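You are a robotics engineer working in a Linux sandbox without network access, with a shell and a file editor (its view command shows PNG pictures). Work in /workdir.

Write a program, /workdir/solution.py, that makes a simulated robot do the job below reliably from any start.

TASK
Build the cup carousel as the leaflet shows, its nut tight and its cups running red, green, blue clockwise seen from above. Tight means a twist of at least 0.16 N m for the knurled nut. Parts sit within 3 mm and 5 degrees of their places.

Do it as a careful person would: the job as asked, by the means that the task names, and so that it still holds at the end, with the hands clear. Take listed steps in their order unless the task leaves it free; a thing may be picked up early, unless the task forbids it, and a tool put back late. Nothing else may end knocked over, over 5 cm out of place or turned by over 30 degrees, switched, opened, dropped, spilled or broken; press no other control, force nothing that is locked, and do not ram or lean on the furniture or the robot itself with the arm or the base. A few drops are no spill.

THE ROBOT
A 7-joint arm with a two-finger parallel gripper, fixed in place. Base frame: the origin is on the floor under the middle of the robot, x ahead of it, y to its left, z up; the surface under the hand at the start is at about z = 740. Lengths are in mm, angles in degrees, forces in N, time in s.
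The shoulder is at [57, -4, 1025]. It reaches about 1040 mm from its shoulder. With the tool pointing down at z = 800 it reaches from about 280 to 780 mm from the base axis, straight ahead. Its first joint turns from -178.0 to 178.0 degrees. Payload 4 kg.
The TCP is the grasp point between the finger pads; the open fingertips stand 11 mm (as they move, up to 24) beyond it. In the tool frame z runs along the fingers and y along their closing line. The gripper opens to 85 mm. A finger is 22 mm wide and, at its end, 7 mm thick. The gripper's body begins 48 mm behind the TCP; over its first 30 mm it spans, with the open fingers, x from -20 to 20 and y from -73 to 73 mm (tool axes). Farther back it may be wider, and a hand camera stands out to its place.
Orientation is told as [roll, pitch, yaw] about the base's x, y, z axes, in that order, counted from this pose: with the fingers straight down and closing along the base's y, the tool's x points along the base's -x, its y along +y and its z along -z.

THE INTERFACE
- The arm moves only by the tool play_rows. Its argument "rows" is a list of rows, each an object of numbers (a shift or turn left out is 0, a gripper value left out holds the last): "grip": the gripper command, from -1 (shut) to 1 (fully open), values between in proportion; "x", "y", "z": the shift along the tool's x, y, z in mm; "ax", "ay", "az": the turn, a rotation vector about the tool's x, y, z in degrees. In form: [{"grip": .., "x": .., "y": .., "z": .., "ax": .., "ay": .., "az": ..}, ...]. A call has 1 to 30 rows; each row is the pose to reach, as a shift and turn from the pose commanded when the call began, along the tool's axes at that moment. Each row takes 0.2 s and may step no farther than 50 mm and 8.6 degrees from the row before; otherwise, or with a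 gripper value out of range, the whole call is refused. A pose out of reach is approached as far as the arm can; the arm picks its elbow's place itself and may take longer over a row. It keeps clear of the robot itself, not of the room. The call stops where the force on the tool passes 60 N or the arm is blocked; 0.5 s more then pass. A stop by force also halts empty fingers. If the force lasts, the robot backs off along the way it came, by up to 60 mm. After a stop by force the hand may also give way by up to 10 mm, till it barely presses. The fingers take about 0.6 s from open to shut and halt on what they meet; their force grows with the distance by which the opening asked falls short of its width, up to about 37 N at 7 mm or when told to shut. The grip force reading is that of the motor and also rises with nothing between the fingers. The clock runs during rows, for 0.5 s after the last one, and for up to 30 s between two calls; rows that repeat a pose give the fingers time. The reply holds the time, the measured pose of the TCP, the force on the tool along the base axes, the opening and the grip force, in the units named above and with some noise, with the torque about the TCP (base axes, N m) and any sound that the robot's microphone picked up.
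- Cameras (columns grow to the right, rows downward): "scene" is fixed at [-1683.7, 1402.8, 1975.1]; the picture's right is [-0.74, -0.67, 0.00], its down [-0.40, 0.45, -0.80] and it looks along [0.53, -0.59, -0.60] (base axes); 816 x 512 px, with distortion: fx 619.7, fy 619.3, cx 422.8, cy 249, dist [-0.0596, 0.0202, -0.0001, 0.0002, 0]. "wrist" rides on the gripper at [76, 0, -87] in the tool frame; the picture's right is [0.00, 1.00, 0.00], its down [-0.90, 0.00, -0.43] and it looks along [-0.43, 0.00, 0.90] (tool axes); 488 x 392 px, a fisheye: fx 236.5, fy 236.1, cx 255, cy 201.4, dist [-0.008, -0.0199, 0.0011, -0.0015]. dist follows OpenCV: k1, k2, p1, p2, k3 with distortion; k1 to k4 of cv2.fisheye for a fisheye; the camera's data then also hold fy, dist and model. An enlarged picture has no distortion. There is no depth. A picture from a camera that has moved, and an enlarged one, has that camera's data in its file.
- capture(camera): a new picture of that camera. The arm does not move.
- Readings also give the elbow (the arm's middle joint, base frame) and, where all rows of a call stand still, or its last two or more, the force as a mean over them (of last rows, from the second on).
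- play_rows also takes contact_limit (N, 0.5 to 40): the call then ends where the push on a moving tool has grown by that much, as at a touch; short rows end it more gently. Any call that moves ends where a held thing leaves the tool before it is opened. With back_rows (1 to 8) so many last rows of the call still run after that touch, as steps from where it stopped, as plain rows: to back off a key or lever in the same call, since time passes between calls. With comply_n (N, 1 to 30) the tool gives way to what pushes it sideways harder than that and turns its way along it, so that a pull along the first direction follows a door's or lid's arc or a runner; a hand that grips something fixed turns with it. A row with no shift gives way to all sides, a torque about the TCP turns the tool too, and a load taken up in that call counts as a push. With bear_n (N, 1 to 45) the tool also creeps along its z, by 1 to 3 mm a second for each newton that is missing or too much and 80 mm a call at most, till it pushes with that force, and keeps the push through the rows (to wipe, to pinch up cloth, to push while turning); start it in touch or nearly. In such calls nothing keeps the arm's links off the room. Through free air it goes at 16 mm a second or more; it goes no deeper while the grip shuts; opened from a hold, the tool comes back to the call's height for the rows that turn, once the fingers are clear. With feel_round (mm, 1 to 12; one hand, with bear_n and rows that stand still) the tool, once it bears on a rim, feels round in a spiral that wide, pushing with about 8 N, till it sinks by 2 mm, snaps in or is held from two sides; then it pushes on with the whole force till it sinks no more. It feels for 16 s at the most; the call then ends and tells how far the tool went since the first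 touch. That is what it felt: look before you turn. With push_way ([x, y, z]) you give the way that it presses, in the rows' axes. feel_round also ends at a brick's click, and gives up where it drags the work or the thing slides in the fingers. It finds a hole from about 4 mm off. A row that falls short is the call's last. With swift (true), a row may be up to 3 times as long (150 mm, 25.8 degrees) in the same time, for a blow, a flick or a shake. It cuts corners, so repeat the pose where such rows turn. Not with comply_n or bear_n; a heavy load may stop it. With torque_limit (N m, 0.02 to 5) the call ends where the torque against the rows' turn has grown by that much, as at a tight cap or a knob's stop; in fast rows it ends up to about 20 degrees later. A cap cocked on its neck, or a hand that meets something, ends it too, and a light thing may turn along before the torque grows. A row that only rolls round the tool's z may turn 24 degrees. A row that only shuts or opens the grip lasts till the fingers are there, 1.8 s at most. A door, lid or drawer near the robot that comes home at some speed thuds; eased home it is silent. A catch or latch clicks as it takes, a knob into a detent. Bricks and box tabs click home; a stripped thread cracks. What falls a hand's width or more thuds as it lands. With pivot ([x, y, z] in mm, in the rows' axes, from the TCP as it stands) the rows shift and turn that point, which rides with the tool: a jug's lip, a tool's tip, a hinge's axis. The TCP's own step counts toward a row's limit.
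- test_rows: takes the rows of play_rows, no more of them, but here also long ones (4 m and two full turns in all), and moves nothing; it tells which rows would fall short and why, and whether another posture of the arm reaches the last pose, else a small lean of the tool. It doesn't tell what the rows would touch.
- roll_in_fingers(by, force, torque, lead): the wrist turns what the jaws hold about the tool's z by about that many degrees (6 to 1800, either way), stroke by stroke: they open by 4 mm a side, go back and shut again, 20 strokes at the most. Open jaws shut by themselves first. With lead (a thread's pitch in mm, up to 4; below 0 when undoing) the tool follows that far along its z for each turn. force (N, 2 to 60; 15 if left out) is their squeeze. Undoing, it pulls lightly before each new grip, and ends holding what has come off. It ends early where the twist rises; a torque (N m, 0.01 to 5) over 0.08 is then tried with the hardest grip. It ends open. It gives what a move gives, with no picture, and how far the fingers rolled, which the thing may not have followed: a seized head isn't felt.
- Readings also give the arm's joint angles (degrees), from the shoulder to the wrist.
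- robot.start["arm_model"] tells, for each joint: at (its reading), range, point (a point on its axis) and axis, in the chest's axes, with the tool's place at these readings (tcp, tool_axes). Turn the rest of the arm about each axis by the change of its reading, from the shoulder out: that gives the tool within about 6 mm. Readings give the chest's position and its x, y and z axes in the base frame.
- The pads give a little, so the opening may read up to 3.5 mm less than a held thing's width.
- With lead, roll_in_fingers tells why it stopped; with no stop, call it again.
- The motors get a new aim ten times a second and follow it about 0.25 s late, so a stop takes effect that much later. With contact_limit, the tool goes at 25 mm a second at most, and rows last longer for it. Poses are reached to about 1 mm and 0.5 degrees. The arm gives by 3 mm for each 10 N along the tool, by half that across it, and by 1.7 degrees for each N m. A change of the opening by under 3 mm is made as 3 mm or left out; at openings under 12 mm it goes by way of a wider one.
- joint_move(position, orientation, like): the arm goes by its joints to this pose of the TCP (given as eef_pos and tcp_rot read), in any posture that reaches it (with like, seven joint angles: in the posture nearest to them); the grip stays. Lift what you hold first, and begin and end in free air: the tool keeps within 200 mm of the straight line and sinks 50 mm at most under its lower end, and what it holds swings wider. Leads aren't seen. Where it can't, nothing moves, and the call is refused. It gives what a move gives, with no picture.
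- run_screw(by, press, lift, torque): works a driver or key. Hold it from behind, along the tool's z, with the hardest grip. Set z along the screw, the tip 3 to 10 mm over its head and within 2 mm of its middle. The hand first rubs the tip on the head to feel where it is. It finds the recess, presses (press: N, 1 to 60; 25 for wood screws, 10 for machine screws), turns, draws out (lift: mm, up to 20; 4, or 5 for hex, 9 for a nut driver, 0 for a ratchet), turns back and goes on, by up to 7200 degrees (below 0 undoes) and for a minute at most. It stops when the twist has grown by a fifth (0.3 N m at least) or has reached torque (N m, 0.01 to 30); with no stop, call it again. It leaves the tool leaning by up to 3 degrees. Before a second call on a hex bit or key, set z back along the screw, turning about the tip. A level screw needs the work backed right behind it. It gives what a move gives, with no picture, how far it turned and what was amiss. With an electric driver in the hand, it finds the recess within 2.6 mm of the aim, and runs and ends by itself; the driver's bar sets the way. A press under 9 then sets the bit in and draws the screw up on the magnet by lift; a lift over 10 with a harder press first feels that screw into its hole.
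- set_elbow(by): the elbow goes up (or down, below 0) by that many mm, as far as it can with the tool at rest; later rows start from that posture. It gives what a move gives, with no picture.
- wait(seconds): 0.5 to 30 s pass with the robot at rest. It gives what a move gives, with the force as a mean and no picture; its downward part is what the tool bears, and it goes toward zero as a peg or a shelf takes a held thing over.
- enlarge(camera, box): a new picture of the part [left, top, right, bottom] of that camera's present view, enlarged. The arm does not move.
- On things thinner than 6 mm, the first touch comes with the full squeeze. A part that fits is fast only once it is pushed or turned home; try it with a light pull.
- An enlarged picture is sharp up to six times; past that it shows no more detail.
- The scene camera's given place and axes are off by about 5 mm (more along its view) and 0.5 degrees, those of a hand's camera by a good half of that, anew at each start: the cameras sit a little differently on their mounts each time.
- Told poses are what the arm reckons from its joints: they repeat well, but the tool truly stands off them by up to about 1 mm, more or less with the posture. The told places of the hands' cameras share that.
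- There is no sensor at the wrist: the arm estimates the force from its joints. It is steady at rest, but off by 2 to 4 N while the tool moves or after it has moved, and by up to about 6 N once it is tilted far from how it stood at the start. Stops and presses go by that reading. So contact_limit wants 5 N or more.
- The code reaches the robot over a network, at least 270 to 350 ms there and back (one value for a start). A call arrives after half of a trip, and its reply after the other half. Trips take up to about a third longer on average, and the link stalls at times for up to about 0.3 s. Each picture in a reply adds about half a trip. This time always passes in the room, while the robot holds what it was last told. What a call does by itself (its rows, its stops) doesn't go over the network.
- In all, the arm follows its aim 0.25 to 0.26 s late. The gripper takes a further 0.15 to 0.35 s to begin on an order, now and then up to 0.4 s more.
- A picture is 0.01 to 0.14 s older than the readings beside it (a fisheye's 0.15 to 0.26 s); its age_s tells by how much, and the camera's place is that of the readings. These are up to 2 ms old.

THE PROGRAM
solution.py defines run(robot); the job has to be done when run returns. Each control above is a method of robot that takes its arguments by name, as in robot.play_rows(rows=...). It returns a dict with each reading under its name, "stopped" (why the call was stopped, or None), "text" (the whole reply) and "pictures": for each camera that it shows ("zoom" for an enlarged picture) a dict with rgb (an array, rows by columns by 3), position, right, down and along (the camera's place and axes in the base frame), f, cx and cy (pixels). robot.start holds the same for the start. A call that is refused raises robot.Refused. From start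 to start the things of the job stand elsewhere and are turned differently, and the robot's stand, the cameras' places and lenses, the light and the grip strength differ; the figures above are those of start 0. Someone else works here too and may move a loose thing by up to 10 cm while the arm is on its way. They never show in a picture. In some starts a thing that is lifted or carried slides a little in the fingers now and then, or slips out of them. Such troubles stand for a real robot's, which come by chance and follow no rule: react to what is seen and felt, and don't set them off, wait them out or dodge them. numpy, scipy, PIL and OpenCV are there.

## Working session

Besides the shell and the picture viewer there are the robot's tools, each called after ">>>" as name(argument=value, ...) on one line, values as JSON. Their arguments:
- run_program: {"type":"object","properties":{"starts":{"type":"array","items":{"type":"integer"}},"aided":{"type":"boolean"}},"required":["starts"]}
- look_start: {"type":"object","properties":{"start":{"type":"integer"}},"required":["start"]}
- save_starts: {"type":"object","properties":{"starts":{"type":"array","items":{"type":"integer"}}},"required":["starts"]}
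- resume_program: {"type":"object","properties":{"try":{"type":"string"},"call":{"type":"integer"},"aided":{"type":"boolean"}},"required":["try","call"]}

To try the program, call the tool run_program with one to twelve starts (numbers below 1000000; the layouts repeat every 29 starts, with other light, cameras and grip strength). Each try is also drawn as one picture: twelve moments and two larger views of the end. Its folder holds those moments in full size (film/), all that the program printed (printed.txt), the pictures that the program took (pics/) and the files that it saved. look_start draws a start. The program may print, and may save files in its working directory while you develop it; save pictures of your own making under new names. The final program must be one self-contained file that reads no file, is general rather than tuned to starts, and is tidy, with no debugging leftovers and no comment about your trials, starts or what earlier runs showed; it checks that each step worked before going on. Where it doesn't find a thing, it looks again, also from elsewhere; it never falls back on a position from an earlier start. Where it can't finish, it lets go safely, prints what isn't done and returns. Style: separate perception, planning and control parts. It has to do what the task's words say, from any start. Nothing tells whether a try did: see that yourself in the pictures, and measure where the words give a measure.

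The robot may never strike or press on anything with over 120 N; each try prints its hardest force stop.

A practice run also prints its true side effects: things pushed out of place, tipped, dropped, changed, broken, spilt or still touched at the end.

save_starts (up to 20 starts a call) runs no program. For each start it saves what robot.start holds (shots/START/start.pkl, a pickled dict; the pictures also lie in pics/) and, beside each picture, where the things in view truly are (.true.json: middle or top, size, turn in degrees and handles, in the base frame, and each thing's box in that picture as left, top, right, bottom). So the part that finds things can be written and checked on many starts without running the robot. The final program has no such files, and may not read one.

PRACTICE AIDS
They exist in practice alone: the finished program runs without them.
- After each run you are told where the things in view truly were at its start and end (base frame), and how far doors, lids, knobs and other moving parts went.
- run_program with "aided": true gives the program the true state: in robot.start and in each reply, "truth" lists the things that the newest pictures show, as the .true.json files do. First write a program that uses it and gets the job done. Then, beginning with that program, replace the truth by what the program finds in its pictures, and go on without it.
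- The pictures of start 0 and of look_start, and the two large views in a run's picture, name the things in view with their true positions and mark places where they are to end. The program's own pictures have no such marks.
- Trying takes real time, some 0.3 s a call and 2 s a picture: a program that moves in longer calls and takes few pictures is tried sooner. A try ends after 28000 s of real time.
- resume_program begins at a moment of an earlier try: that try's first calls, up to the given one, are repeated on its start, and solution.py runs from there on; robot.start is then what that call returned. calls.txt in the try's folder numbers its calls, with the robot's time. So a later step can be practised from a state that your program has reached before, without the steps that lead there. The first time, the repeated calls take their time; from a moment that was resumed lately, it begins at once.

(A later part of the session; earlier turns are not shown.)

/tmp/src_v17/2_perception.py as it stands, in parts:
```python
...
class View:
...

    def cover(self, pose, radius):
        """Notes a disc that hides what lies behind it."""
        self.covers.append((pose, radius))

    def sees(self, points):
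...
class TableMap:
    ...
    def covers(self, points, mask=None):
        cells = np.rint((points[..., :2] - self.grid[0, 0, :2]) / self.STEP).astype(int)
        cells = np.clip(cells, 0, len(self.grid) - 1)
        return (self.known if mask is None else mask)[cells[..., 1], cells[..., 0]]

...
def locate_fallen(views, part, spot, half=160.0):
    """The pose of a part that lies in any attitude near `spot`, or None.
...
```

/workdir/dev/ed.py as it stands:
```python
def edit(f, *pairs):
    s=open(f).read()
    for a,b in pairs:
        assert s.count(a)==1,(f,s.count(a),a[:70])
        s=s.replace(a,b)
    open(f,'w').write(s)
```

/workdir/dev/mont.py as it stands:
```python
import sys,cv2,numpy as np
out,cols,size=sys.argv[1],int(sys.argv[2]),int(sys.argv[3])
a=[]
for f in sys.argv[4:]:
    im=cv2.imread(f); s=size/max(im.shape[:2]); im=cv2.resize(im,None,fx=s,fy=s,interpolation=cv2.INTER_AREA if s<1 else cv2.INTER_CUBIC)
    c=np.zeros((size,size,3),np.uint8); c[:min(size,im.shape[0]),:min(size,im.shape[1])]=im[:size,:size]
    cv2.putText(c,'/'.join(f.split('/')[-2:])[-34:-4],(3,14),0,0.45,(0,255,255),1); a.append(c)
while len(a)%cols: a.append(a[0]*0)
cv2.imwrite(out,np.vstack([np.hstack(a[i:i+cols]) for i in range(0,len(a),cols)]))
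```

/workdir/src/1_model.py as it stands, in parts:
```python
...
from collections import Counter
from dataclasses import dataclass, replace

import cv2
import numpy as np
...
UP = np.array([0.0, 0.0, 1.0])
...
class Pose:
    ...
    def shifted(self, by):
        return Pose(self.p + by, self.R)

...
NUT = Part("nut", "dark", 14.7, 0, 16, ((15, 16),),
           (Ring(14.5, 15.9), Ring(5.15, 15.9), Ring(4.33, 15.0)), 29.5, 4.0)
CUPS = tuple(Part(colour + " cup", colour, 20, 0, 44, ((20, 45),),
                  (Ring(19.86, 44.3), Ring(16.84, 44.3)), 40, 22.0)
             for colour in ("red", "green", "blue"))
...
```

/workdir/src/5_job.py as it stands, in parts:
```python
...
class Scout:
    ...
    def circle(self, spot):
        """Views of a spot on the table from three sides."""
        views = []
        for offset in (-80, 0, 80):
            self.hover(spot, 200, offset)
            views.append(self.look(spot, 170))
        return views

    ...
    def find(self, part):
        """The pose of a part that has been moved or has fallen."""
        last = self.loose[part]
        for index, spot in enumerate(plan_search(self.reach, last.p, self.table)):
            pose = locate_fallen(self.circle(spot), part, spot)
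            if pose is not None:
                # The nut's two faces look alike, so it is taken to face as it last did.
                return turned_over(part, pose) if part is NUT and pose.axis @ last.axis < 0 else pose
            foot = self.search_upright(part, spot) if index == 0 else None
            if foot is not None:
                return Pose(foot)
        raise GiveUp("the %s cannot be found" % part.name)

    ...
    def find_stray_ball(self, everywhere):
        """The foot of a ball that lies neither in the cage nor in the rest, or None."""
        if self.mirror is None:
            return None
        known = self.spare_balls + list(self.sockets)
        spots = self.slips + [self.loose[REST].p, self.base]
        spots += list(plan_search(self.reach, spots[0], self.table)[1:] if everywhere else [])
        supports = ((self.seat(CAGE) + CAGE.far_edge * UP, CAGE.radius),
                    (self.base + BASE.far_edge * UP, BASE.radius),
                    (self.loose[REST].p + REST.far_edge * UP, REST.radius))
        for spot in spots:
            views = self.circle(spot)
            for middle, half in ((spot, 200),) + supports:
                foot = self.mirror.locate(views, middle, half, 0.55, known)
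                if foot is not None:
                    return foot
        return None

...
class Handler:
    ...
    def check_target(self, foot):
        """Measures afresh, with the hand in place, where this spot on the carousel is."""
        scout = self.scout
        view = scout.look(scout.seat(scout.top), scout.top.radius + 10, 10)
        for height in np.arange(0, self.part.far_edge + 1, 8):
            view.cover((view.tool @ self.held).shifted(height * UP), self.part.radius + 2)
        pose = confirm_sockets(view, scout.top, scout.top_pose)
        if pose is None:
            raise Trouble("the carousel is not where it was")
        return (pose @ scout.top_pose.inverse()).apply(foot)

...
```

```bash
cd /workdir && awk '/INJECTED/{f=1} f' runs/018_start22/log.txt | grep -v '^    fit' | head -62 | cut -c1-230; for s in 3 12 14 7 20; do echo "--- $s"; grep '!!!!!\|INJECTED\|locate_fallen' runs/018_start$s/log.txt | cut -c1-130; done
```

```text
#203 INJECTED drop of nut row 17 of 20 [439.4, 379.9, 820.9]
#204 432.2 play {'rows': {'grip': -1.0}} [439.4, 379.9, 820.9] F [1.3, 0.5, -0.7] g 0.0 36.0 j [34, 46, -18, 84, 16, 53, 14]  move<carry<carry<put_nut_on_stud<mount_nut
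!!!!! a part slipped out of the fingers.
#205 433.9 play {'rows': 4} [439.5, 380.1, 835.9] F [0.7, 0.3, -2.7] g 0.0 36.2 j [34, 44, -19, 84, 16, 55, 15]  after_slip<recover
#206 435.4 play {'rows': {'grip': -0.3058823529411765}} [439.4, 380.0, 835.7] F [0.6, 0.0, -2.8] g 29.9 0.1 j [34, 45, -19, 84, 16, 55, 15]  set_gap<release<after_slip<recover
#207 437.5 play {'rows': 6} [439.5, 380.1, 881.4] F [0.9, 2.6, -2.7] g 29.9 0.0 j [34, 41, -20, 81, 15, 61, 16]  move<release<after_slip<recover
#208 439.0 play {'rows': 3} [439.5, 380.0, 881.2] F [1.0, 2.3, -2.9] g 29.9 0.0 j [34, 41, -20, 81, 15, 61, 16]  rise<recover
===== turntable lost nut [None, None, None] [502.01, 455.63, 740.0]
#209 444.3 play {'rows': 22} [439.7, 380.8, 940.1] F [1.0, 1.5, -1.3] g 29.9 0.0 j [49, 36, 7, 76, -4, 68, -76]  move<travel<hover<circle<find
#210 446.3 play {'rows': {'grip': 1.0}} [439.7, 380.7, 939.8] F [1.1, 1.3, -1.0] g 85.1 0.0 j [49, 36, 7, 76, -4, 68, -76]  set_gap<hover<circle<find<retrieve
#211 PIC [128, 21, 381, 265] look<circle<find<retrieve
#212 451.2 play {'rows': 17} [440.2, 380.1, 938.9] F [0.5, 1.8, -0.3] g 85.1 0.0 j [38, 37, -12, 76, 8, 69, -6]  move<travel<hover<circle<find
#213 PIC [127, 21, 381, 266] look<circle<find<retrieve
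#214 456.1 play {'rows': 17} [439.8, 380.3, 940.1] F [-0.1, 1.9, -1.4] g 85.1 0.1 j [28, 40, -32, 75, 21, 71, 64]  move<travel<hover<circle<find
#215 PIC [128, 21, 381, 265] look<circle<find<retrieve
    locate_fallen ('nut', [440.0, 380.0, 740.0], 'None')
#216 462.5 play {'rows': 17} [439.2, 380.4, 979.9] F [1.9, 2.0, -2.6] g 85.1 0.0 j [38, 35, -13, 72, 8, 75, -5]  move<travel<hover<search_upright<find
#217 PIC [120, 0, 392, 272] look<search_upright<find<retrieve
    best_place ('nut', None)
#218 466.2 play {'rows': 11} [224.0, 353.3, 1099.6] F [1.2, 2.0, -1.7] g 85.1 0.1 j [38, -10, -22, 112, -8, 47, 9]  move<travel<sweep<search_upright<find
#219 PIC [133, 14, 376, 256] sweep<search_upright<find<retrieve
#220 469.4 play {'rows': 9} [379.8, 223.4, 1099.8] F [0.5, 1.3, 0.8] g 85.1 0.0 j [24, -10, -9, 113, -4, 47, 4]  move<travel<sweep<search_upright<find
#221 PIC [133, 14, 376, 256] sweep<search_upright<find<retrieve
#222 472.8 play {'rows': 9} [448.4, 33.4, 1100.0] F [-0.6, 3.2, -2.0] g 85.1 0.0 j [10, -10, 4, 113, 1, 47, -1]  move<travel<sweep<search_upright<find
#223 PIC [133, 14, 376, 256] sweep<search_upright<find<retrieve
#224 476.1 play {'rows': 9} [413.6, -165.0, 1100.2] F [0.6, 1.7, -1.1] g 85.1 0.1 j [-5, -11, 17, 113, 6, 47, -6]  move<travel<sweep<search_upright<find
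#225 PIC [133, 14, 376, 256] sweep<search_upright<find<retrieve
    best_place ('nut', None)
#226 479.9 play {'rows': 8} [335.2, -329.2, 1100.7] F [1.6, 2.1, -1.1] g 85.1 0.2 j [-20, 7, 35, 91, -6, 71, 6]  move<travel<sweep<search_upright<find
#227 PIC [133, 14, 376, 256] sweep<search_upright<find<retrieve
#228 483.3 play {'rows': 10} [464.4, -147.1, 1099.9] F [-0.9, 0.1, -1.4] g 85.1 0.0 j [-3, 7, 20, 90, -3, 71, 3]  move<travel<sweep<search_upright<find
#229 PIC [133, 14, 376, 256] sweep<search_upright<find<retrieve
#230 486.8 play {'rows': 10} [483.7, 74.8, 1099.3] F [0.6, -0.9, -1.2] g 85.1 0.0 j [14, 7, 5, 90, 0, 71, 1]  move<travel<sweep<search_upright<find
#231 PIC [133, 14, 376, 256] sweep<search_upright<find<retrieve
#232 490.2 play {'rows': 10} [389.0, 276.9, 1099.7] F [0.6, 0.0, -0.5] g 85.1 0.0 j [31, 8, -10, 90, 2, 71, -1]  move<travel<sweep<search_upright<find
#233 PIC [133, 14, 376, 256] sweep<search_upright<find<retrieve
#234 493.7 play {'rows': 10} [206.8, 404.2, 1100.0] F [2.3, 0.9, -0.8] g 85.1 0.1 j [48, 9, -25, 89, 5, 71, -4]  move<travel<sweep<search_upright<find
#235 PIC [133, 14, 376, 256] sweep<search_upright<find<retrieve
#236 497.3 play {'rows': 10} [-14.5, 423.1, 1099.5] F [1.8, 3.2, 0.0] g 85.1 0.0 j [70, 10, -36, 89, 7, 71, -7]  move<travel<sweep<search_upright<find
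#237 PIC [133, 14, 376, 256] sweep<search_upright<find<retrieve
    best_place ('nut', None)
#238 501.0 play {'rows': 7} [60.7, 470.5, 1100.3] F [-1.7, 1.0, 0.0] g 85.1 0.0 j [58, -2, -30, 110, -3, 34, 4]  move<travel<sweep<search_upright<find
#239 PIC [133, 14, 376, 256] sweep<search_upright<find<retrieve
#240 504.7 play {'rows': 11} [295.8, 406.8, 1099.2] F [-1.6, 1.6, -0.7] g 85.1 0.0 j [43, -2, -16, 111, -3, 33, 3]  move<travel<sweep<search_upright<find
#241 PIC [133, 14, 376, 256] sweep<search_upright<find<retrieve
#242 508.4 play {'rows': 11} [466.6, 234.6, 1099.6] F [-3.0, 0.8, 0.0] g 85.1 0.0 j [28, -2, -2, 112, 0, 33, 0]  move<travel<sweep<search_upright<find
#243 PIC [133, 14, 376, 256] sweep<search_upright<find<retrieve
#244 512.0 play {'rows': 11} [529.4, -0.6, 1100.4] F [-0.9, 1.1, -1.0] g 85.1 0.0 j [13, -3, 12, 112, 1, 33, -1]  move<travel<sweep<search_upright<find
#245 PIC [133, 14, 376, 256] sweep<search_upright<find<retrieve
#246 515.7 play {'rows': 11} [466.7, -235.6, 1100.5] F [1.4, 2.4, -0.9] g 85.1 0.0 j [-3, -4, 26, 112, 4, 33, -3]  move<travel<sweep<search_upright<find
#247 PIC [133, 14, 376, 256] sweep<search_upright<find<retrieve
#248 519.4 play {'rows': 11} [294.7, -407.3, 1100.9] F [1.0, 3.1, 0.2] g 85.1 0.1 j [-13, -5, 44, 112, 8, 34, -7]  move<travel<sweep<search_upright<find
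#249 PIC [133, 14, 376, 256] sweep<search_upright<find<retrieve
    best_place ('nut', None)
#250 525.2 play {'rows': 18} [432.4, -13.1, 1019.7] F [-0.1, -0.2, 0.6] g 85.1 0.0 j [6, 5, -6, 110, 21, 58, -74]  move<travel<hover<circle<find
#251 529.7 play {'rows': 18} [569.5, 380.6, 939.5] F [0.9, 0.7, 0.6] g 85.1 0.0 j [32, 52, -14, 47, 11, 83, -85]  move<travel<hover<circle<find
#252 PIC [127, 21, 381, 266] look<circle<find<retrieve
#253 534.5 play {'rows': 17} [569.4, 380.6, 940.0] F [1.2, 0.9, -0.8] g 85.1 0.0 j [27, 53, -29, 47, 23, 84, -11]  move<travel<hover<circle<find
#254 PIC [128, 21, 381, 266] look<circle<find<retrieve
#255 539.4 play {'rows': 17} [569.6, 380.4, 939.8] F [0.5, 2.0, 0.0] g 85.1 0.1 j [23, 56, -44, 46, 36, 87, 64]  move<travel<hover<circle<find
#256 PIC [128, 21, 381, 266] look<circle<find<retrieve
    locate_fallen ('nut', [570.0, 380.0, 740.0], '[577.57, 274.31, 778.49] lean 70.5')
--- 3
!!!!! a part slipped out of the fingers.
    locate_fallen ('turntable', [726.0, 233.0, 740.0], '[727.71, 232.94, 739.69] lean 0.1')
#232 INJECTED drop of nut row 12 of 17 [590.3, 357.8, 848.1]
!!!!! a part slipped out of the fingers.
    locate_fallen ('nut', [591.0, 357.0, 740.0], '[567.49, 316.22, 800.41] lean 90.3')
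    locate_fallen ('nut', [516.0, 258.0, 740.0], '[512.93, 254.99, 756.56] lean 79.4')
#322 INJECTED drop of red cup row 10 of 17 [506.8, 259.3, 823.6]
!!!!! a part slipped out of the fingers.
    locate_fallen ('red cup', [507.0, 259.0, 740.0], '[496.57, 242.49, 739.54] lean 0.3')
#371 INJECTED drop of green cup row 12 of 18 [626.6, 313.6, 842.6]
!!!!! a part slipped out of the fingers.
    locate_fallen ('green cup', [626.0, 314.0, 740.0], '[604.32, 317.55, 787.13] lean 0.6')
#432 INJECTED drop of blue cup row 11 of 18 [529.0, 346.1, 842.8]
!!!!! a part slipped out of the fingers.
    locate_fallen ('blue cup', [529.0, 346.0, 740.0], '[488.59, 364.0, 739.72] lean 0.9')
--- 12
#208 INJECTED drop of nut row 15 of 20 [459.2, 448.0, 820.1]
!!!!! a part slipped out of the fingers.
    locate_fallen ('nut', [459.0, 448.0, 740.0], '[455.54, 442.94, 739.16] lean 0.9')
#262 INJECTED drop of red cup row 21 of 28 [561.6, 565.3, 848.5]
!!!!! the arm did not get to its place.
#312 INJECTED drop of green cup row 16 of 25 [491.6, 449.8, 838.5]
!!!!! a part slipped out of the fingers.
    locate_fallen ('green cup', [492.0, 450.0, 740.0], '[493.82, 377.81, 759.3] lean 88.2')
#377 INJECTED drop of blue cup row 16 of 23 [489.4, 562.4, 841.7]
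!!!!! a part slipped out of the fingers.
    locate_fallen ('blue cup', [489.0, 563.0, 740.0], '[477.69, 535.24, 786.47] lean 1.4')
--- 14
#207 INJECTED drop of nut row 15 of 21 [577.8, 365.4, 796.9]
!!!!! a part slipped out of the fingers.
    locate_fallen ('nut', [578.0, 365.0, 740.0], '[581.41, 351.77, 739.27] lean 1.0')
#260 INJECTED drop of red cup row 13 of 22 [654.6, 339.7, 793.8]
!!!!! a part slipped out of the fingers.
    locate_fallen ('red cup', [601.0, 459.0, 740.0], '[651.99, 409.39, 739.92] lean 0.9')
#310 INJECTED drop of green cup row 11 of 21 [574.8, 438.7, 838.9]
!!!!! a part slipped out of the fingers.
    locate_fallen ('green cup', [575.0, 439.0, 740.0], '[551.44, 415.9, 786.66] lean 0.7')
#370 INJECTED drop of blue cup row 16 of 28 [459.3, 487.7, 840.7]
!!!!! a part slipped out of the fingers.
    locate_fallen ('blue cup', [459.0, 488.0, 740.0], '[426.89, 513.51, 739.95] lean 0.3')
--- 7
#204 INJECTED drop of nut row 18 of 21 [572.9, 217.0, 820.7]
!!!!! a part slipped out of the fingers.
    locate_fallen ('nut', [572.0, 216.0, 740.0], '[570.18, 215.8, 739.87] lean 0.4')
#260 INJECTED drop of red cup row 7 of 12 [568.5, 358.6, 844.0]
#283 INJECTED drop of green cup row 16 of 22 [544.4, 264.4, 843.6]
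!!!!! the green cup stuck above its pocket.
#334 INJECTED drop of blue cup row 15 of 23 [471.1, 347.2, 839.6]
!!!!! the arm did not get to its place.
--- 20
#208 INJECTED drop of nut row 14 of 20 [575.6, 247.8, 820.4]
!!!!! a part slipped out of the fingers.
    locate_fallen ('nut', [575.0, 248.0, 740.0], 'None')
#268 INJECTED drop of red cup row 13 of 20 [529.0, 290.8, 842.5]
!!!!! a part slipped out of the fingers.
    locate_fallen ('red cup', [529.0, 291.0, 740.0], '[521.16, 427.68, 746.72] lean 76.0')
    locate_fallen ('red cup', [540.0, 415.0, 740.0], '[500.2, 443.62, 761.7] lean 95.9')
!!!!! the red cup is not where it was.
    locate_fallen ('red cup', [503.0, 444.0, 740.0], '[502.43, 443.84, 783.35] lean 177.3')
    locate_fallen ('red cup', [486.0, 460.0, 740.0], '[477.34, 454.05, 759.17] lean 90.2')
#394 INJECTED drop of green cup row 12 of 20 [459.4, 214.8, 839.6]
!!!!! a part slipped out of the fingers.
    locate_fallen ('green cup', [461.0, 215.0, 740.0], '[513.64, 136.97, 739.24] lean 1.8')
#445 INJECTED drop of blue cup row 9 of 16 [406.8, 520.4, 824.1]
!!!!! a part slipped out of the fingers.
    locate_fallen ('blue cup', [407.0, 520.0, 740.0], '[402.03, 554.95, 739.39] lean 1.6')
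```

```bash
cd /workdir && R=runs/018_start22; python3 dev/mont.py /tmp/m.png 3 430 $R/v211.png $R/v213.png $R/v215.png $R/v252.png $R/v254.png $R/v256.png; awk '/#256 PIC/{f=1} f' $R/log.txt | grep -v '^    fit' | grep 'locate_f\|plan_\|!!!\|grasp' | head -20 | cut -c1-200; grep -B22 'locate_fallen.*570.0' $R/log.txt | grep fit | head -20;  grep -A14 '#215 PIC' $R/log.txt | cut -c1-150
```

```text
    locate_fallen ('nut', [570.0, 380.0, 740.0], '[577.57, 274.31, 778.49] lean 70.5')
    plan_grip ('nut', [38.6, -107.1, 52.0])
#263 563.8 play {'rows': {'grip': -1.0}} [554.4, 268.8, 796.4] F [0.5, 1.2, -1.8] g 0.0 35.8 j [80, 59, 54, 106, -31, 16, -148]  set_gap<grasp<take<retrieve
#264 565.2 wait {'seconds': 0.5} [554.4, 268.8, 796.4] F [0.6, 1.3, -2.0] g 0.0 35.8 j [80, 59, 54, 106, -31, 16, -148]  grasp<take<retrieve
#265 566.9 play {'rows': {'grip': 0.03529411764705892}} [554.4, 268.8, 796.4] F [0.6, 1.2, -2.1] g 44.4 0.0 j [80, 59, 54, 106, -31, 16, -148]  set_gap<grasp<take<retrieve
!!!!! the fingers did not close on the part.
    locate_fallen ('nut', [578.0, 274.0, 740.0], '[596.17, 251.14, 781.84] lean 83.5')
    plan_grip ('nut', [14.5, 145.1, 60.0])
#282 614.1 play {'rows': {'grip': -1.0}} [577.1, 233.1, 792.6] F [-1.1, 0.8, 0.6] g 0.0 36.3 j [-40, 86, -73, 103, 57, 22, 143]  set_gap<grasp<take<retrieve
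#283 615.5 wait {'seconds': 0.5} [577.0, 233.1, 792.6] F [-1.0, 0.8, 0.6] g 0.0 36.1 j [-40, 86, -73, 103, 57, 22, 143]  grasp<take<retrieve
#284 617.1 play {'rows': {'grip': 0.03529411764705892}} [577.0, 233.1, 792.6] F [-1.0, 0.9, 0.5] g 44.4 0.1 j [-40, 86, -73, 103, 57, 22, 143]  set_gap<grasp<take<retrieve
!!!!! the fingers did not close on the part.
    locate_fallen ('nut', [596.0, 251.0, 740.0], '[595.11, 271.19, 780.81] lean 82.4')
    plan_grip ('nut', [52.3, 161.9, 60.0])
#301 664.2 play {'rows': {'grip': -1.0}} [572.9, 262.8, 796.5] F [-0.2, 0.6, -2.2] g 0.0 36.3 j [2, 46, -25, 110, 62, 0, 101]  set_gap<grasp<take<retrieve
#302 665.6 wait {'seconds': 0.5} [572.8, 262.8, 796.4] F [-0.2, 0.5, -2.1] g 0.0 36.1 j [2, 46, -25, 110, 62, 0, 101]  grasp<take<retrieve
#303 667.2 play {'rows': {'grip': 0.025882352941176467}} [572.8, 262.8, 796.5] F [-0.1, 0.7, -2.0] g 43.6 0.0 j [2, 46, -25, 110, 62, 0, 101]  set_gap<grasp<take<retrieve
!!!!! the fingers did not close on the part.
    locate_fallen ('nut', [595.0, 271.0, 740.0], '[608.15, 292.68, 783.06] lean 73.8')
    plan_grip ('nut', [35.5, 43.1, 0.0])
    fit r14 n3 [575.79, 272.55, 788.07] lean 63.1 d=[-1.92, -1.32, 6.04] q=0.27
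    fit r14 n3 [577.07, 278.44, 785.01] lean 30.7 d=[1.36, 2.1, 0.29] q=0.29
    fit r14 n3 [578.76, 282.78, 781.96] lean 22.7 d=[-3.12, 0.85, 1.9] q=0.25
    fit r14 n3 [576.03, 271.91, 785.37] lean 53.1 d=[-0.42, -2.4, 1.39] q=0.26
    fit r14 n3 [575.98, 271.82, 786.81] lean 64.5 d=[0.78, -3.51, 1.4] q=0.26
    fit r14 n3 [577.19, 276.07, 793.07] lean 56.9 d=[1.83, -1.85, 5.82] q=0.27
    fit r14 n3 [577.57, 274.31, 778.49] lean 70.5 d=[-4.8, -5.25, -6.24] q=0.47
    fit r14 n3 [581.48, 274.47, 774.0] lean 92.3 d=[-1.16, -2.22, -4.35] q=0.17
    fit r14 n3 [568.64, 272.29, 792.07] lean 105.6 d=[-0.93, 2.17, 5.59] q=0.25
    fit r14 n3 [572.2, 264.65, 784.25] lean 103.3 d=[0.19, -0.31, 3.62] q=0.24
#215 PIC [128, 21, 381, 265] look<circle<find<retrieve
    fit r14 n3 [580.69, 273.11, 787.22] lean 53.6 d=[1.89, 1.69, 3.35] q=0.31
    fit r14 n3 [576.81, 279.78, 780.22] lean 36.6 d=[0.23, 0.13, 2.75] q=0.17
    fit r14 n3 [580.65, 273.1, 787.27] lean 53.6 d=[1.75, 1.74, 3.18] q=0.30
    fit r14 n3 [577.48, 275.28, 790.35] lean 48.2 d=[1.94, -1.13, 1.08] q=0.19
    fit r14 n3 [577.42, 275.36, 791.23] lean 50.3 d=[-1.13, 2.77, 6.44] q=0.20
    fit r14 n3 [573.84, 288.47, 793.24] lean 31.0 d=[-3.95, 10.99, 15.98] q=0.15
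    fit r14 n3 [582.83, 275.76, 788.3] lean 56.6 d=[0.39, -4.7, 0.24] q=0.28
    fit r14 n3 [577.34, 275.28, 792.07] lean 53.6 d=[1.62, -1.26, 1.85] q=0.22
    locate_fallen ('nut', [440.0, 380.0, 740.0], 'None')
#216 462.5 play {'rows': 17} [439.2, 380.4, 979.9] F [1.9, 2.0, -2.6] g 85.1 0.0 j [38, 35, -13, 72, 8, 75, -5]  move<travel<hover<search_upright<find
#217 PIC [120, 0, 392, 272] look<search_upright<find<retrieve
    best_place ('nut', None)
#218 466.2 play {'rows': 11} [224.0, 353.3, 1099.6] F [1.2, 2.0, -1.7] g 85.1 0.1 j [38, -10, -22, 112, -8, 47, 9]  move<travel<sweep<search_upright<f
#219 PIC [133, 14, 376, 256] sweep<search_upright<find<retrieve
```

View /tmp/m.png

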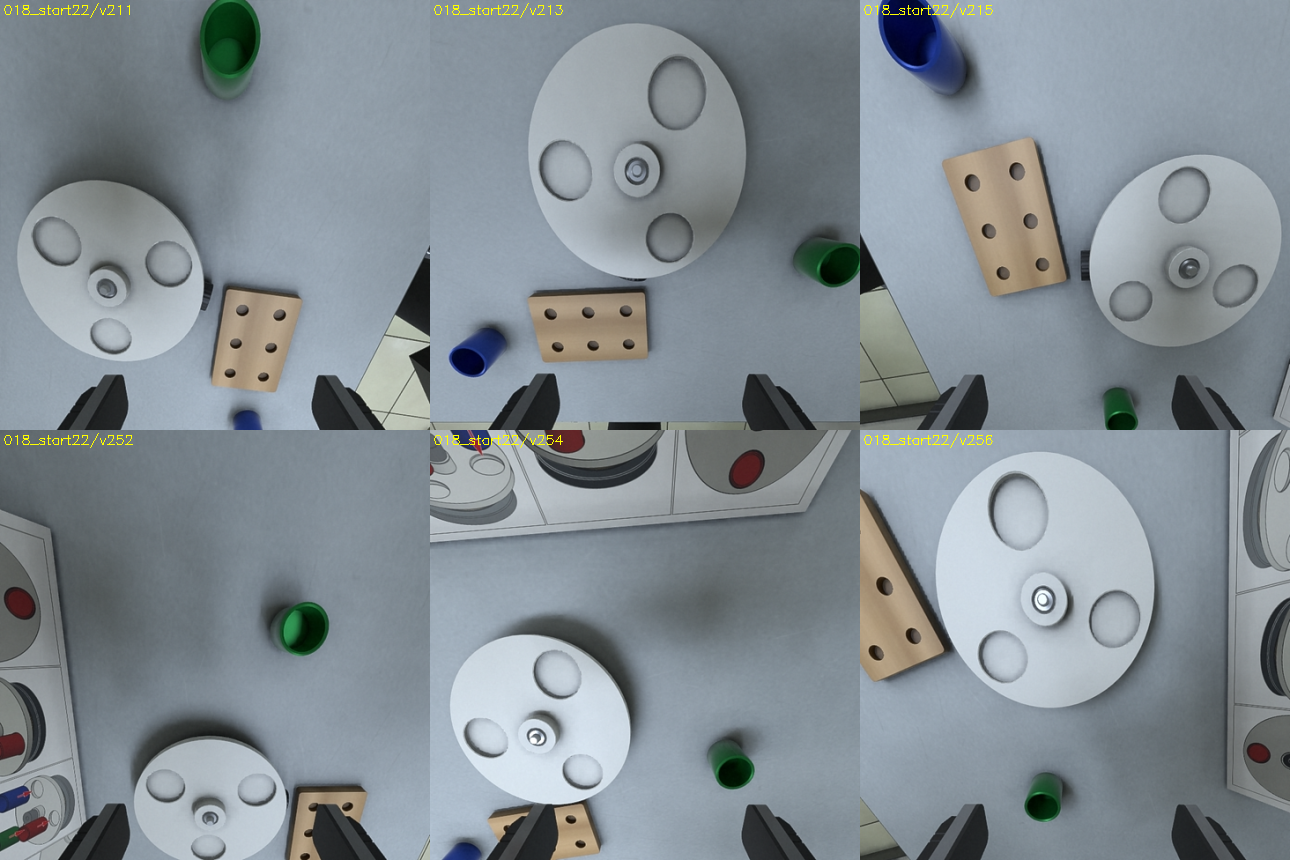

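```bash
cd /workdir && cat > /tmp/e.py <<'E'
import sys; sys.path.insert(0,'dev')
from ed import edit
edit('src/2_perception.py',
('''    def cover(self, pose, radius):
        """Notes a disc that hides what lies behind it."""
        self.covers.append((pose, radius))
''','''    def cover(self, part, pose):
        """Notes a part that hides what lies behind it, as a stack of discs."""
        self.covers += [(pose.shifted(height * pose.axis), part.radius + 2)
                        for height in np.arange(0, part.far_edge + 1, 8)]
'''))
edit('src/5_job.py',
('''        for height in np.arange(0, self.part.far_edge + 1, 8):
            view.cover((view.tool @ self.held).shifted(height * UP), self.part.radius + 2)
''','''        view.cover(self.part, view.tool @ self.held)
'''),
('''            pose = locate_fallen(self.circle(spot), part, spot)
''','''            views = self.circle(spot)
            for view, cup in product(views, CUPS if part is NUT else ()):
                view.cover(cup, self.loose[cup])     # a cup's dark inside looks like the nut
            pose = locate_fallen(views, part, spot)
'''))
edit('src/1_model.py',('''from dataclasses import dataclass, replace
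''','''from dataclasses import dataclass, replace
from itertools import product
'''))
E
python3 /tmp/e.py; ./build.sh none
```

```text
1860 solution.py
```

>>> run_program(starts=[1000,1001,1002,1003,1004,1005,1006,1007,1008,1009,1010,1011], aided=true)

```text
start 1000: the program ran to its end; ended at 741 s after 299 calls; force stops 0; side effects: none; picture: runs/019_start1000/film.png
truly, at the start (base frame, mm): carousel base middle [547.0, 490.0, 775.0], turned -75.0 degrees; ball cage middle [403.0, 712.0, 748.0], turned 142.0 degrees; bearing ball middle [260.0, 474.0, 761.0], turned -32.0 degrees; bearing ball middle [296.0, 451.0, 761.0], turned -32.0 degrees; bearing ball middle [331.0, 429.0, 761.0], turned -32.0 degrees; bearing ball middle [283.0, 509.0, 761.0], turned -32.0 degrees; bearing ball middle [318.0, 487.0, 761.0], turned -32.0 degrees; bearing ball middle [354.0, 464.0, 761.0], turned -32.0 degrees; turntable middle [798.0, 202.0, 752.0], turned -76.0 degrees; sorting cup middle [666.0, 82.0, 762.0], turned 180.0 degrees; sorting cup middle [509.0, 265.0, 762.0], turned 125.0 degrees; sorting cup middle [237.0, 660.0, 762.0], turned 6.0 degrees; knurled nut middle [695.0, 319.0, 748.0], turned 38.0 degrees; ball rest middle [307.0, 469.0, 747.0], turned -32.0 degrees; white plug middle [158.0, 710.0, 747.0], turned -45.0 degrees; blue plug middle [124.0, 746.0, 747.0], turned -45.0 degrees
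truly, at the end (base frame, mm): carousel base middle [547.0, 490.0, 775.0], turned -75.0 degrees; ball cage middle [547.0, 490.0, 768.0], turned 118.0 degrees; turntable middle [547.0, 490.0, 789.0], turned -47.0 degrees; sorting cup middle [534.0, 545.0, 803.0], turned -124.0 degrees; sorting cup middle [600.0, 474.0, 803.0], turned 172.0 degrees; sorting cup middle [505.0, 452.0, 803.0], turned -24.0 degrees; knurled nut middle [547.0, 490.0, 810.0], turned -122.0 degrees; ball rest middle [307.0, 469.0, 747.0], turned -32.0 degrees; leaflet middle [758.0, 692.0, 873.0], turned -42.0 degrees
The carousel is built.
{} calls 299 pics 81 clock 741.1 cpu 30

start 1001: the program ran to its end; ended at 820 s after 327 calls; force stops 0; side effects: none; picture: runs/019_start1001/film.png
truly, at the start (base frame, mm): carousel base middle [599.0, 492.0, 775.0], turned 131.0 degrees; ball cage middle [409.0, 707.0, 748.0], turned 177.0 degrees; bearing ball middle [337.0, 410.0, 761.0], turned -49.0 degrees; bearing ball middle [364.0, 379.0, 761.0], turned -49.0 degrees; bearing ball middle [392.0, 347.0, 761.0], turned -49.0 degrees; bearing ball middle [369.0, 438.0, 761.0], turned -49.0 degrees; bearing ball middle [396.0, 406.0, 761.0], turned -49.0 degrees; bearing ball middle [424.0, 374.0, 761.0], turned -49.0 degrees; turntable middle [704.0, 304.0, 752.0], turned -138.0 degrees; sorting cup middle [524.0, 269.0, 762.0], turned 129.0 degrees; sorting cup middle [720.0, 132.0, 762.0], turned -93.0 degrees; sorting cup middle [257.0, 612.0, 762.0], turned 57.0 degrees; knurled nut middle [488.0, 425.0, 748.0], turned 83.0 degrees; ball rest middle [380.0, 392.0, 747.0], turned -49.0 degrees
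truly, at the end (base frame, mm): carousel base middle [587.0, 466.0, 775.0], turned 133.0 degrees; turntable middle [587.0, 466.0, 789.0], turned -122.0 degrees; sorting cup middle [637.0, 493.0, 803.0], turned 169.0 degrees; sorting cup middle [586.0, 410.0, 803.0], turned -37.0 degrees; sorting cup middle [539.0, 496.0, 803.0], turned -14.0 degrees; knurled nut middle [588.0, 466.0, 810.0], turned -129.0 degrees; ball rest middle [380.0, 392.0, 747.0], turned -49.0 degrees; leaflet middle [812.0, 611.0, 873.0], turned -59.0 degrees
The carousel is built.
{'the arm did not get to its place': 1, 'the carousel is not where it was': 1} calls 327 pics 85 clock 819.9 cpu 31

start 1002: the program ran to its end; ended at 839 s after 339 calls; force stops 0; side effects: none; picture: runs/019_start1002/film.png
truly, at the start (base frame, mm): carousel base middle [505.0, 333.0, 775.0], turned -124.0 degrees; ball cage middle [428.0, 541.0, 748.0], turned -61.0 degrees; bearing ball middle [307.0, 285.0, 761.0], turned -49.0 degrees; bearing ball middle [334.0, 253.0, 761.0], turned -49.0 degrees; bearing ball middle [362.0, 221.0, 761.0], turned -49.0 degrees; bearing ball middle [339.0, 312.0, 761.0], turned -49.0 degrees; bearing ball middle [366.0, 280.0, 761.0], turned -49.0 degrees; bearing ball middle [394.0, 248.0, 761.0], turned -49.0 degrees; turntable middle [715.0, 153.0, 752.0], turned -52.0 degrees; sorting cup middle [605.0, 55.0, 762.0], turned 69.0 degrees; sorting cup middle [528.0, 101.0, 762.0], turned 88.0 degrees; sorting cup middle [378.0, 665.0, 762.0], turned -93.0 degrees; knurled nut middle [650.0, -20.0, 748.0], turned 92.0 degrees; ball rest middle [350.0, 267.0, 747.0], turned -49.0 degrees; white plug middle [158.0, 568.0, 747.0],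 turned -45.0 degrees; blue plug middle [124.0, 605.0, 747.0], turned -45.0 degrees
truly, at the end (base frame, mm): carousel base middle [505.0, 333.0, 775.0], turned -124.0 degrees; turntable middle [505.0, 333.0, 789.0], turned -35.0 degrees; sorting cup middle [561.0, 328.0, 803.0], turned 140.0 degrees; sorting cup middle [472.0, 288.0, 803.0], turned 155.0 degrees; sorting cup middle [481.0, 384.0, 803.0], turned -167.0 degrees; knurled nut middle [505.0, 333.0, 810.0], turned -48.0 degrees; ball rest middle [351.0, 267.0, 747.0], turned -49.0 degrees; leaflet middle [814.0, 460.0, 873.0], turned -46.0 degrees
The carousel is built.
{'the arm did not get to its place': 1} calls 339 pics 91 clock 839.2 cpu 31

start 1003: the program ran to its end; ended at 727 s after 292 calls; force stops 0; side effects: none; picture: runs/019_start1003/film.png
truly, at the start (base frame, mm): carousel base middle [453.0, 390.0, 775.0], turned 12.0 degrees; ball cage middle [383.0, 640.0, 748.0], turned -45.0 degrees; bearing ball middle [231.0, 521.0, 761.0], turned -70.0 degrees; bearing ball middle [245.0, 481.0, 761.0], turned -70.0 degrees; bearing ball middle [260.0, 442.0, 761.0], turned -70.0 degrees; bearing ball middle [270.0, 535.0, 761.0], turned -70.0 degrees; bearing ball middle [285.0, 496.0, 761.0], turned -70.0 degrees; bearing ball middle [299.0, 457.0, 761.0], turned -70.0 degrees; turntable middle [663.0, 212.0, 752.0], turned -111.0 degrees; sorting cup middle [406.0, 231.0, 762.0], turned 87.0 degrees; sorting cup middle [534.0, 116.0, 762.0], turned -48.0 degrees; sorting cup middle [248.0, 706.0, 762.0], turned -83.0 degrees; knurled nut middle [607.0, 473.0, 748.0], turned -93.0 degrees; ball rest middle [265.0, 489.0, 747.0], turned -70.0 degrees
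truly, at the end (base frame, mm): carousel base middle [453.0, 391.0, 775.0], turned 12.0 degrees; turntable middle [453.0, 391.0, 789.0], turned -86.0 degrees; sorting cup middle [477.0, 441.0, 803.0], turned 55.0 degrees; sorting cup middle [484.0, 345.0, 803.0], turned -38.0 degrees; sorting cup middle [397.0, 386.0, 803.0], turned -80.0 degrees; knurled nut middle [453.0, 390.0, 810.0], turned 95.0 degrees; ball rest middle [266.0, 490.0, 747.0], turned -70.0 degrees; leaflet middle [752.0, 581.0, 873.0], turned -57.0 degrees
The carousel is built.
{} calls 292 pics 77 clock 727.1 cpu 28

start 1004: the program ran to its end; ended at 744 s after 287 calls; force stops 0; side effects: none; picture: runs/019_start1004/film.png
truly, at the start (base frame, mm): carousel base middle [587.0, 308.0, 775.0], turned 161.0 degrees; ball cage middle [390.0, 576.0, 748.0], turned 82.0 degrees; bearing ball middle [351.0, 253.0, 761.0], turned -38.0 degrees; bearing ball middle [384.0, 227.0, 761.0], turned -38.0 degrees; bearing ball middle [417.0, 201.0, 761.0], turned -38.0 degrees; bearing ball middle [377.0, 286.0, 761.0], turned -38.0 degrees; bearing ball middle [410.0, 260.0, 761.0], turned -38.0 degrees; bearing ball middle [443.0, 234.0, 761.0], turned -38.0 degrees; turntable middle [808.0, 97.0, 752.0], turned -48.0 degrees; sorting cup middle [621.0, 80.0, 762.0], turned -119.0 degrees; sorting cup middle [557.0, 128.0, 762.0], turned -110.0 degrees; sorting cup middle [296.0, 336.0, 762.0], turned -154.0 degrees; knurled nut middle [577.0, -3.0, 748.0], turned 120.0 degrees; ball rest middle [397.0, 244.0, 747.0], turned -38.0 degrees; white plug middle [193.0, 533.0, 747.0], turned -45.0 degrees; blue plug middle [159.0, 570.0, 747.0], turned -45.0 degrees
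truly, at the end (base frame, mm): carousel base middle [587.0, 308.0, 775.0], turned 161.0 degrees; ball cage middle [587.0, 309.0, 768.0], turned 52.0 degrees; turntable middle [587.0, 308.0, 789.0], turned -25.0 degrees; sorting cup middle [643.0, 313.0, 803.0], turned -54.0 degrees; sorting cup middle [564.0, 257.0, 803.0], turned -37.0 degrees; sorting cup middle [556.0, 354.0, 803.0], turned -174.0 degrees; knurled nut middle [587.0, 308.0, 810.0], turned -28.0 degrees; leaflet middle [736.0, 517.0, 873.0], turned -43.0 degrees; ball rest middle [398.0, 244.0, 747.0], turned -38.0 degrees
The carousel is built.
{} calls 287 pics 77 clock 743.5 cpu 29

start 1005: the program ran to its end; ended at 729 s after 288 calls; force stops 0; side effects: none; picture: runs/019_start1005/film.png
truly, at the start (base frame, mm): carousel base middle [455.0, 469.0, 775.0], turned -45.0 degrees; ball cage middle [332.0, 674.0, 748.0], turned -49.0 degrees; bearing ball middle [194.0, 558.0, 761.0], turned -48.0 degrees; bearing ball middle [222.0, 527.0, 761.0], turned -48.0 degrees; bearing ball middle [250.0, 496.0, 761.0], turned -48.0 degrees; bearing ball middle [226.0, 586.0, 761.0], turned -48.0 degrees; bearing ball middle [254.0, 555.0, 761.0], turned -48.0 degrees; bearing ball middle [282.0, 523.0, 761.0], turned -48.0 degrees; turntable middle [618.0, 342.0, 752.0], turned -34.0 degrees; sorting cup middle [560.0, 172.0, 762.0], turned 176.0 degrees; sorting cup middle [574.0, 511.0, 762.0], turned -149.0 degrees; sorting cup middle [299.0, 433.0, 762.0], turned -44.0 degrees; knurled nut middle [508.0, 258.0, 748.0], turned 16.0 degrees; ball rest middle [238.0, 541.0, 747.0], turned -48.0 degrees; white plug middle [87.0, 710.0, 747.0], turned -45.0 degrees
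truly, at the end (base frame, mm): carousel base middle [455.0, 469.0, 775.0], turned -45.0 degrees; ball cage middle [455.0, 469.0, 768.0], turned -67.0 degrees; turntable middle [455.0, 469.0, 789.0], turned -17.0 degrees; sorting cup middle [509.0, 483.0, 803.0], turned -111.0 degrees; sorting cup middle [438.0, 416.0, 803.0], turned -132.0 degrees; sorting cup middle [417.0, 509.0, 803.0], turned -50.0 degrees; knurled nut middle [455.0, 469.0, 810.0], turned -143.0 degrees; ball rest middle [238.0, 541.0, 747.0], turned -48.0 degrees; leaflet middle [755.0, 577.0, 873.0], turned -38.0 degrees
The carousel is built.
{} calls 288 pics 77 clock 728.8 cpu 28

start 1006: the program ran to its end; ended at 834 s after 345 calls; force stops 0; side effects: none; picture: runs/019_start1006/film.png
truly, at the start (base frame, mm): carousel base middle [476.0, 274.0, 775.0], turned -119.0 degrees; ball cage middle [542.0, 470.0, 748.0], turned 149.0 degrees; bearing ball middle [321.0, 461.0, 761.0], turned -59.0 degrees; bearing ball middle [343.0, 425.0, 761.0], turned -59.0 degrees; bearing ball middle [365.0, 390.0, 761.0], turned -59.0 degrees; bearing ball middle [357.0, 483.0, 761.0], turned -59.0 degrees; bearing ball middle [379.0, 447.0, 761.0], turned -59.0 degrees; bearing ball middle [401.0, 411.0, 761.0], turned -59.0 degrees; turntable middle [789.0, 189.0, 752.0], turned 49.0 degrees; sorting cup middle [588.0, 341.0, 762.0], turned 38.0 degrees; sorting cup middle [599.0, 68.0, 762.0], turned 145.0 degrees; sorting cup middle [489.0, 655.0, 762.0], turned 42.0 degrees; knurled nut middle [671.0, 278.0, 748.0], turned -109.0 degrees
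truly, at the end (base frame, mm): carousel base middle [476.0, 274.0, 775.0], turned -119.0 degrees; turntable middle [476.0, 274.0, 789.0], turned 99.0 degrees; sorting cup middle [531.0, 283.0, 803.0], turned 36.0 degrees; sorting cup middle [455.0, 222.0, 803.0], turned -133.0 degrees; sorting cup middle [440.0, 318.0, 803.0], turned 25.0 degrees; knurled nut middle [476.0, 274.0, 810.0], turned 83.0 degrees; ball rest middle [362.0, 437.0, 747.0], turned -58.0 degrees
The carousel is built.
{'a part slipped out of the fingers': 2} calls 345 pics 91 clock 833.6 cpu 32

start 1007: the program ran to its end; ended at 712 s after 283 calls; force stops 0; side effects: none; picture: runs/019_start1007/film.png
truly, at the start (base frame, mm): carousel base middle [504.0, 332.0, 775.0], turned -145.0 degrees; ball cage middle [412.0, 550.0, 748.0], turned 28.0 degrees; bearing ball middle [273.0, 400.0, 761.0], turned -36.0 degrees; bearing ball middle [307.0, 376.0, 761.0], turned -36.0 degrees; bearing ball middle [341.0, 351.0, 761.0], turned -36.0 degrees; bearing ball middle [297.0, 435.0, 761.0], turned -36.0 degrees; bearing ball middle [332.0, 410.0, 761.0], turned -36.0 degrees; bearing ball middle [366.0, 386.0, 761.0], turned -36.0 degrees; turntable middle [685.0, 165.0, 752.0], turned 81.0 degrees; sorting cup middle [432.0, 181.0, 762.0], turned 53.0 degrees; sorting cup middle [525.0, 72.0, 762.0], turned 153.0 degrees; sorting cup middle [279.0, 288.0, 762.0], turned 129.0 degrees; knurled nut middle [609.0, -2.0, 748.0], turned -11.0 degrees
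truly, at the end (base frame, mm): carousel base middle [504.0, 332.0, 775.0], turned -145.0 degrees; ball cage middle [504.0, 333.0, 768.0], turned 17.0 degrees; turntable middle [504.0, 333.0, 789.0], turned 105.0 degrees; sorting cup middle [558.0, 347.0, 803.0], turned 16.0 degrees; sorting cup middle [489.0, 279.0, 803.0], turned -124.0 degrees; sorting cup middle [465.0, 373.0, 803.0], turned -151.0 degrees; knurled nut middle [504.0, 332.0, 810.0], turned -154.0 degrees; ball rest middle [320.0, 393.0, 747.0], turned -35.0 degrees; leaflet middle [770.0, 522.0, 873.0], turned -33.0 degrees
The carousel is built.
{} calls 283 pics 77 clock 712.3 cpu 29

start 1008: the program ran to its end; ended at 794 s after 317 calls; force stops 0; side effects: none; picture: runs/019_start1008/film.png
truly, at the start (base frame, mm): carousel base middle [502.0, 455.0, 775.0], turned -133.0 degrees; ball cage middle [326.0, 584.0, 748.0], turned -142.0 degrees; bearing ball middle [308.0, 401.0, 761.0], turned -42.0 degrees; bearing ball middle [339.0, 372.0, 761.0], turned -42.0 degrees; bearing ball middle [370.0, 344.0, 761.0], turned -42.0 degrees; bearing ball middle [336.0, 432.0, 761.0], turned -42.0 degrees; bearing ball middle [367.0, 403.0, 761.0], turned -42.0 degrees; bearing ball middle [398.0, 375.0, 761.0], turned -42.0 degrees; turntable middle [693.0, 177.0, 752.0], turned -46.0 degrees; sorting cup middle [738.0, 11.0, 762.0], turned -136.0 degrees; sorting cup middle [580.0, 275.0, 762.0], turned 70.0 degrees; sorting cup middle [247.0, 462.0, 762.0], turned -53.0 degrees; knurled nut middle [430.0, 283.0, 748.0], turned 98.0 degrees
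truly, at the end (base frame, mm): carousel base middle [502.0, 455.0, 775.0], turned -133.0 degrees; ball cage middle [503.0, 456.0, 768.0], turned -163.0 degrees; turntable middle [503.0, 456.0, 789.0], turned -16.0 degrees; sorting cup middle [557.0, 469.0, 803.0], turned -93.0 degrees; sorting cup middle [488.0, 402.0, 803.0], turned 85.0 degrees; sorting cup middle [463.0, 496.0, 803.0], turned 19.0 degrees; knurled nut middle [503.0, 455.0, 810.0], turned -75.0 degrees; ball rest middle [354.0, 388.0, 747.0], turned -42.0 degrees; leaflet middle [716.0, 599.0, 873.0], turned -50.0 degrees
The carousel is built.
{'the turntable stuck above its seat': 1} calls 317 pics 82 clock 794.2 cpu 30

start 1009: the program ran to its end; ended at 755 s after 287 calls; force stops 0; side effects: none; picture: runs/019_start1009/film.png
truly, at the start (base frame, mm): carousel base middle [532.0, 454.0, 775.0], turned -56.0 degrees; ball cage middle [374.0, 636.0, 748.0], turned -63.0 degrees; bearing ball middle [211.0, 476.0, 761.0], turned -48.0 degrees; bearing ball middle [239.0, 445.0, 761.0], turned -48.0 degrees; bearing ball middle [267.0, 414.0, 761.0], turned -48.0 degrees; bearing ball middle [242.0, 504.0, 761.0], turned -48.0 degrees; bearing ball middle [270.0, 473.0, 761.0], turned -48.0 degrees; bearing ball middle [298.0, 442.0, 761.0], turned -48.0 degrees; turntable middle [676.0, 275.0, 752.0], turned 27.0 degrees; sorting cup middle [614.0, 57.0, 762.0], turned 108.0 degrees; sorting cup middle [423.0, 237.0, 762.0], turned -134.0 degrees; sorting cup middle [247.0, 785.0, 762.0], turned -37.0 degrees; knurled nut middle [409.0, 303.0, 748.0], turned 122.0 degrees; ball rest middle [255.0, 459.0, 747.0], turned -48.0 degrees; white plug middle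 [123.0, 674.0, 747.0], turned -45.0 degrees; blue plug middle [89.0, 711.0, 747.0], turned -45.0 degrees
truly, at the end (base frame, mm): carousel base middle [532.0, 454.0, 775.0], turned -56.0 degrees; ball cage middle [532.0, 455.0, 768.0], turned -82.0 degrees; turntable middle [531.0, 454.0, 789.0], turned 43.0 degrees; sorting cup middle [548.0, 508.0, 803.0], turned -167.0 degrees; sorting cup middle [570.0, 414.0, 803.0], turned -132.0 degrees; sorting cup middle [477.0, 441.0, 803.0], turned -97.0 degrees; knurled nut middle [532.0, 454.0, 810.0], turned -160.0 degrees; leaflet middle [698.0, 658.0, 873.0], turned -46.0 degrees; ball rest middle [255.0, 459.0, 747.0], turned -48.0 degrees
The carousel is built.
{} calls 287 pics 77 clock 754.4 cpu 28

start 1010: the program ran to its end; ended at 757 s after 293 calls; force stops 0; side effects: none; picture: runs/019_start1010/film.png
truly, at the start (base frame, mm): carousel base middle [495.0, 395.0, 775.0], turned 157.0 degrees; ball cage middle [424.0, 591.0, 748.0], turned -114.0 degrees; bearing ball middle [248.0, 537.0, 761.0], turned -52.0 degrees; bearing ball middle [274.0, 504.0, 761.0], turned -52.0 degrees; bearing ball middle [300.0, 471.0, 761.0], turned -52.0 degrees; bearing ball middle [281.0, 563.0, 761.0], turned -52.0 degrees; bearing ball middle [307.0, 530.0, 761.0], turned -52.0 degrees; bearing ball middle [333.0, 497.0, 761.0], turned -52.0 degrees; turntable middle [710.0, 278.0, 752.0], turned 76.0 degrees; sorting cup middle [661.0, 91.0, 762.0], turned -66.0 degrees; sorting cup middle [438.0, 254.0, 762.0], turned -159.0 degrees; sorting cup middle [376.0, 740.0, 762.0], turned -20.0 degrees; knurled nut middle [301.0, 322.0, 748.0], turned 172.0 degrees
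truly, at the end (base frame, mm): carousel base middle [496.0, 395.0, 775.0], turned 157.0 degrees; turntable middle [496.0, 395.0, 789.0], turned 94.0 degrees; sorting cup middle [551.0, 399.0, 803.0], turned -36.0 degrees; sorting cup middle [472.0, 345.0, 803.0], turned -108.0 degrees; sorting cup middle [464.0, 442.0, 803.0], turned 5.0 degrees; knurled nut middle [496.0, 395.0, 810.0], turned -16.0 degrees; ball rest middle [292.0, 518.0, 747.0], turned -51.0 degrees; leaflet middle [744.0, 643.0, 873.0], turned -53.0 degrees
The carousel is built.
{} calls 293 pics 77 clock 757.0 cpu 29

start 1011: the program ran to its end; ended at 743 s after 286 calls; force stops 0; side effects: none; picture: runs/019_start1011/film.png
truly, at the start (base frame, mm): carousel base middle [575.0, 468.0, 775.0], turned 51.0 degrees; ball cage middle [475.0, 672.0, 748.0], turned -112.0 degrees; bearing ball middle [314.0, 561.0, 761.0], turned -30.0 degrees; bearing ball middle [350.0, 540.0, 761.0], turned -30.0 degrees; bearing ball middle [387.0, 519.0, 761.0], turned -30.0 degrees; bearing ball middle [335.0, 597.0, 761.0], turned -30.0 degrees; turntable middle [738.0, 318.0, 752.0], turned 46.0 degrees; sorting cup middle [551.0, 274.0, 762.0], turned -31.0 degrees; sorting cup middle [441.0, 378.0, 762.0], turned -47.0 degrees; sorting cup middle [384.0, 786.0, 762.0], turned 97.0 degrees; knurled nut middle [384.0, 420.0, 748.0], turned 21.0 degrees; ball rest middle [361.0, 558.0, 747.0], turned -30.0 degrees; white plug middle [193.0, 745.0, 747.0], turned -45.0 degrees
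truly, at the end (base frame, mm): carousel base middle [575.0, 468.0, 775.0], turned 50.0 degrees; ball cage middle [575.0, 468.0, 768.0], turned -127.0 degrees; turntable middle [575.0, 468.0, 789.0], turned 62.0 degrees; sorting cup middle [573.0, 524.0, 803.0], turned 44.0 degrees; sorting cup middle [625.0, 442.0, 803.0], turned -41.0 degrees; sorting cup middle [527.0, 438.0, 803.0], turned 42.0 degrees; knurled nut middle [575.0, 468.0, 810.0], turned -169.0 degrees; ball rest middle [360.0, 557.0, 747.0], turned -30.0 degrees; leaflet middle [822.0, 687.0, 873.0], turned -54.0 degrees
The carousel is built.
{} calls 286 pics 77 clock 743.1 cpu 29
```

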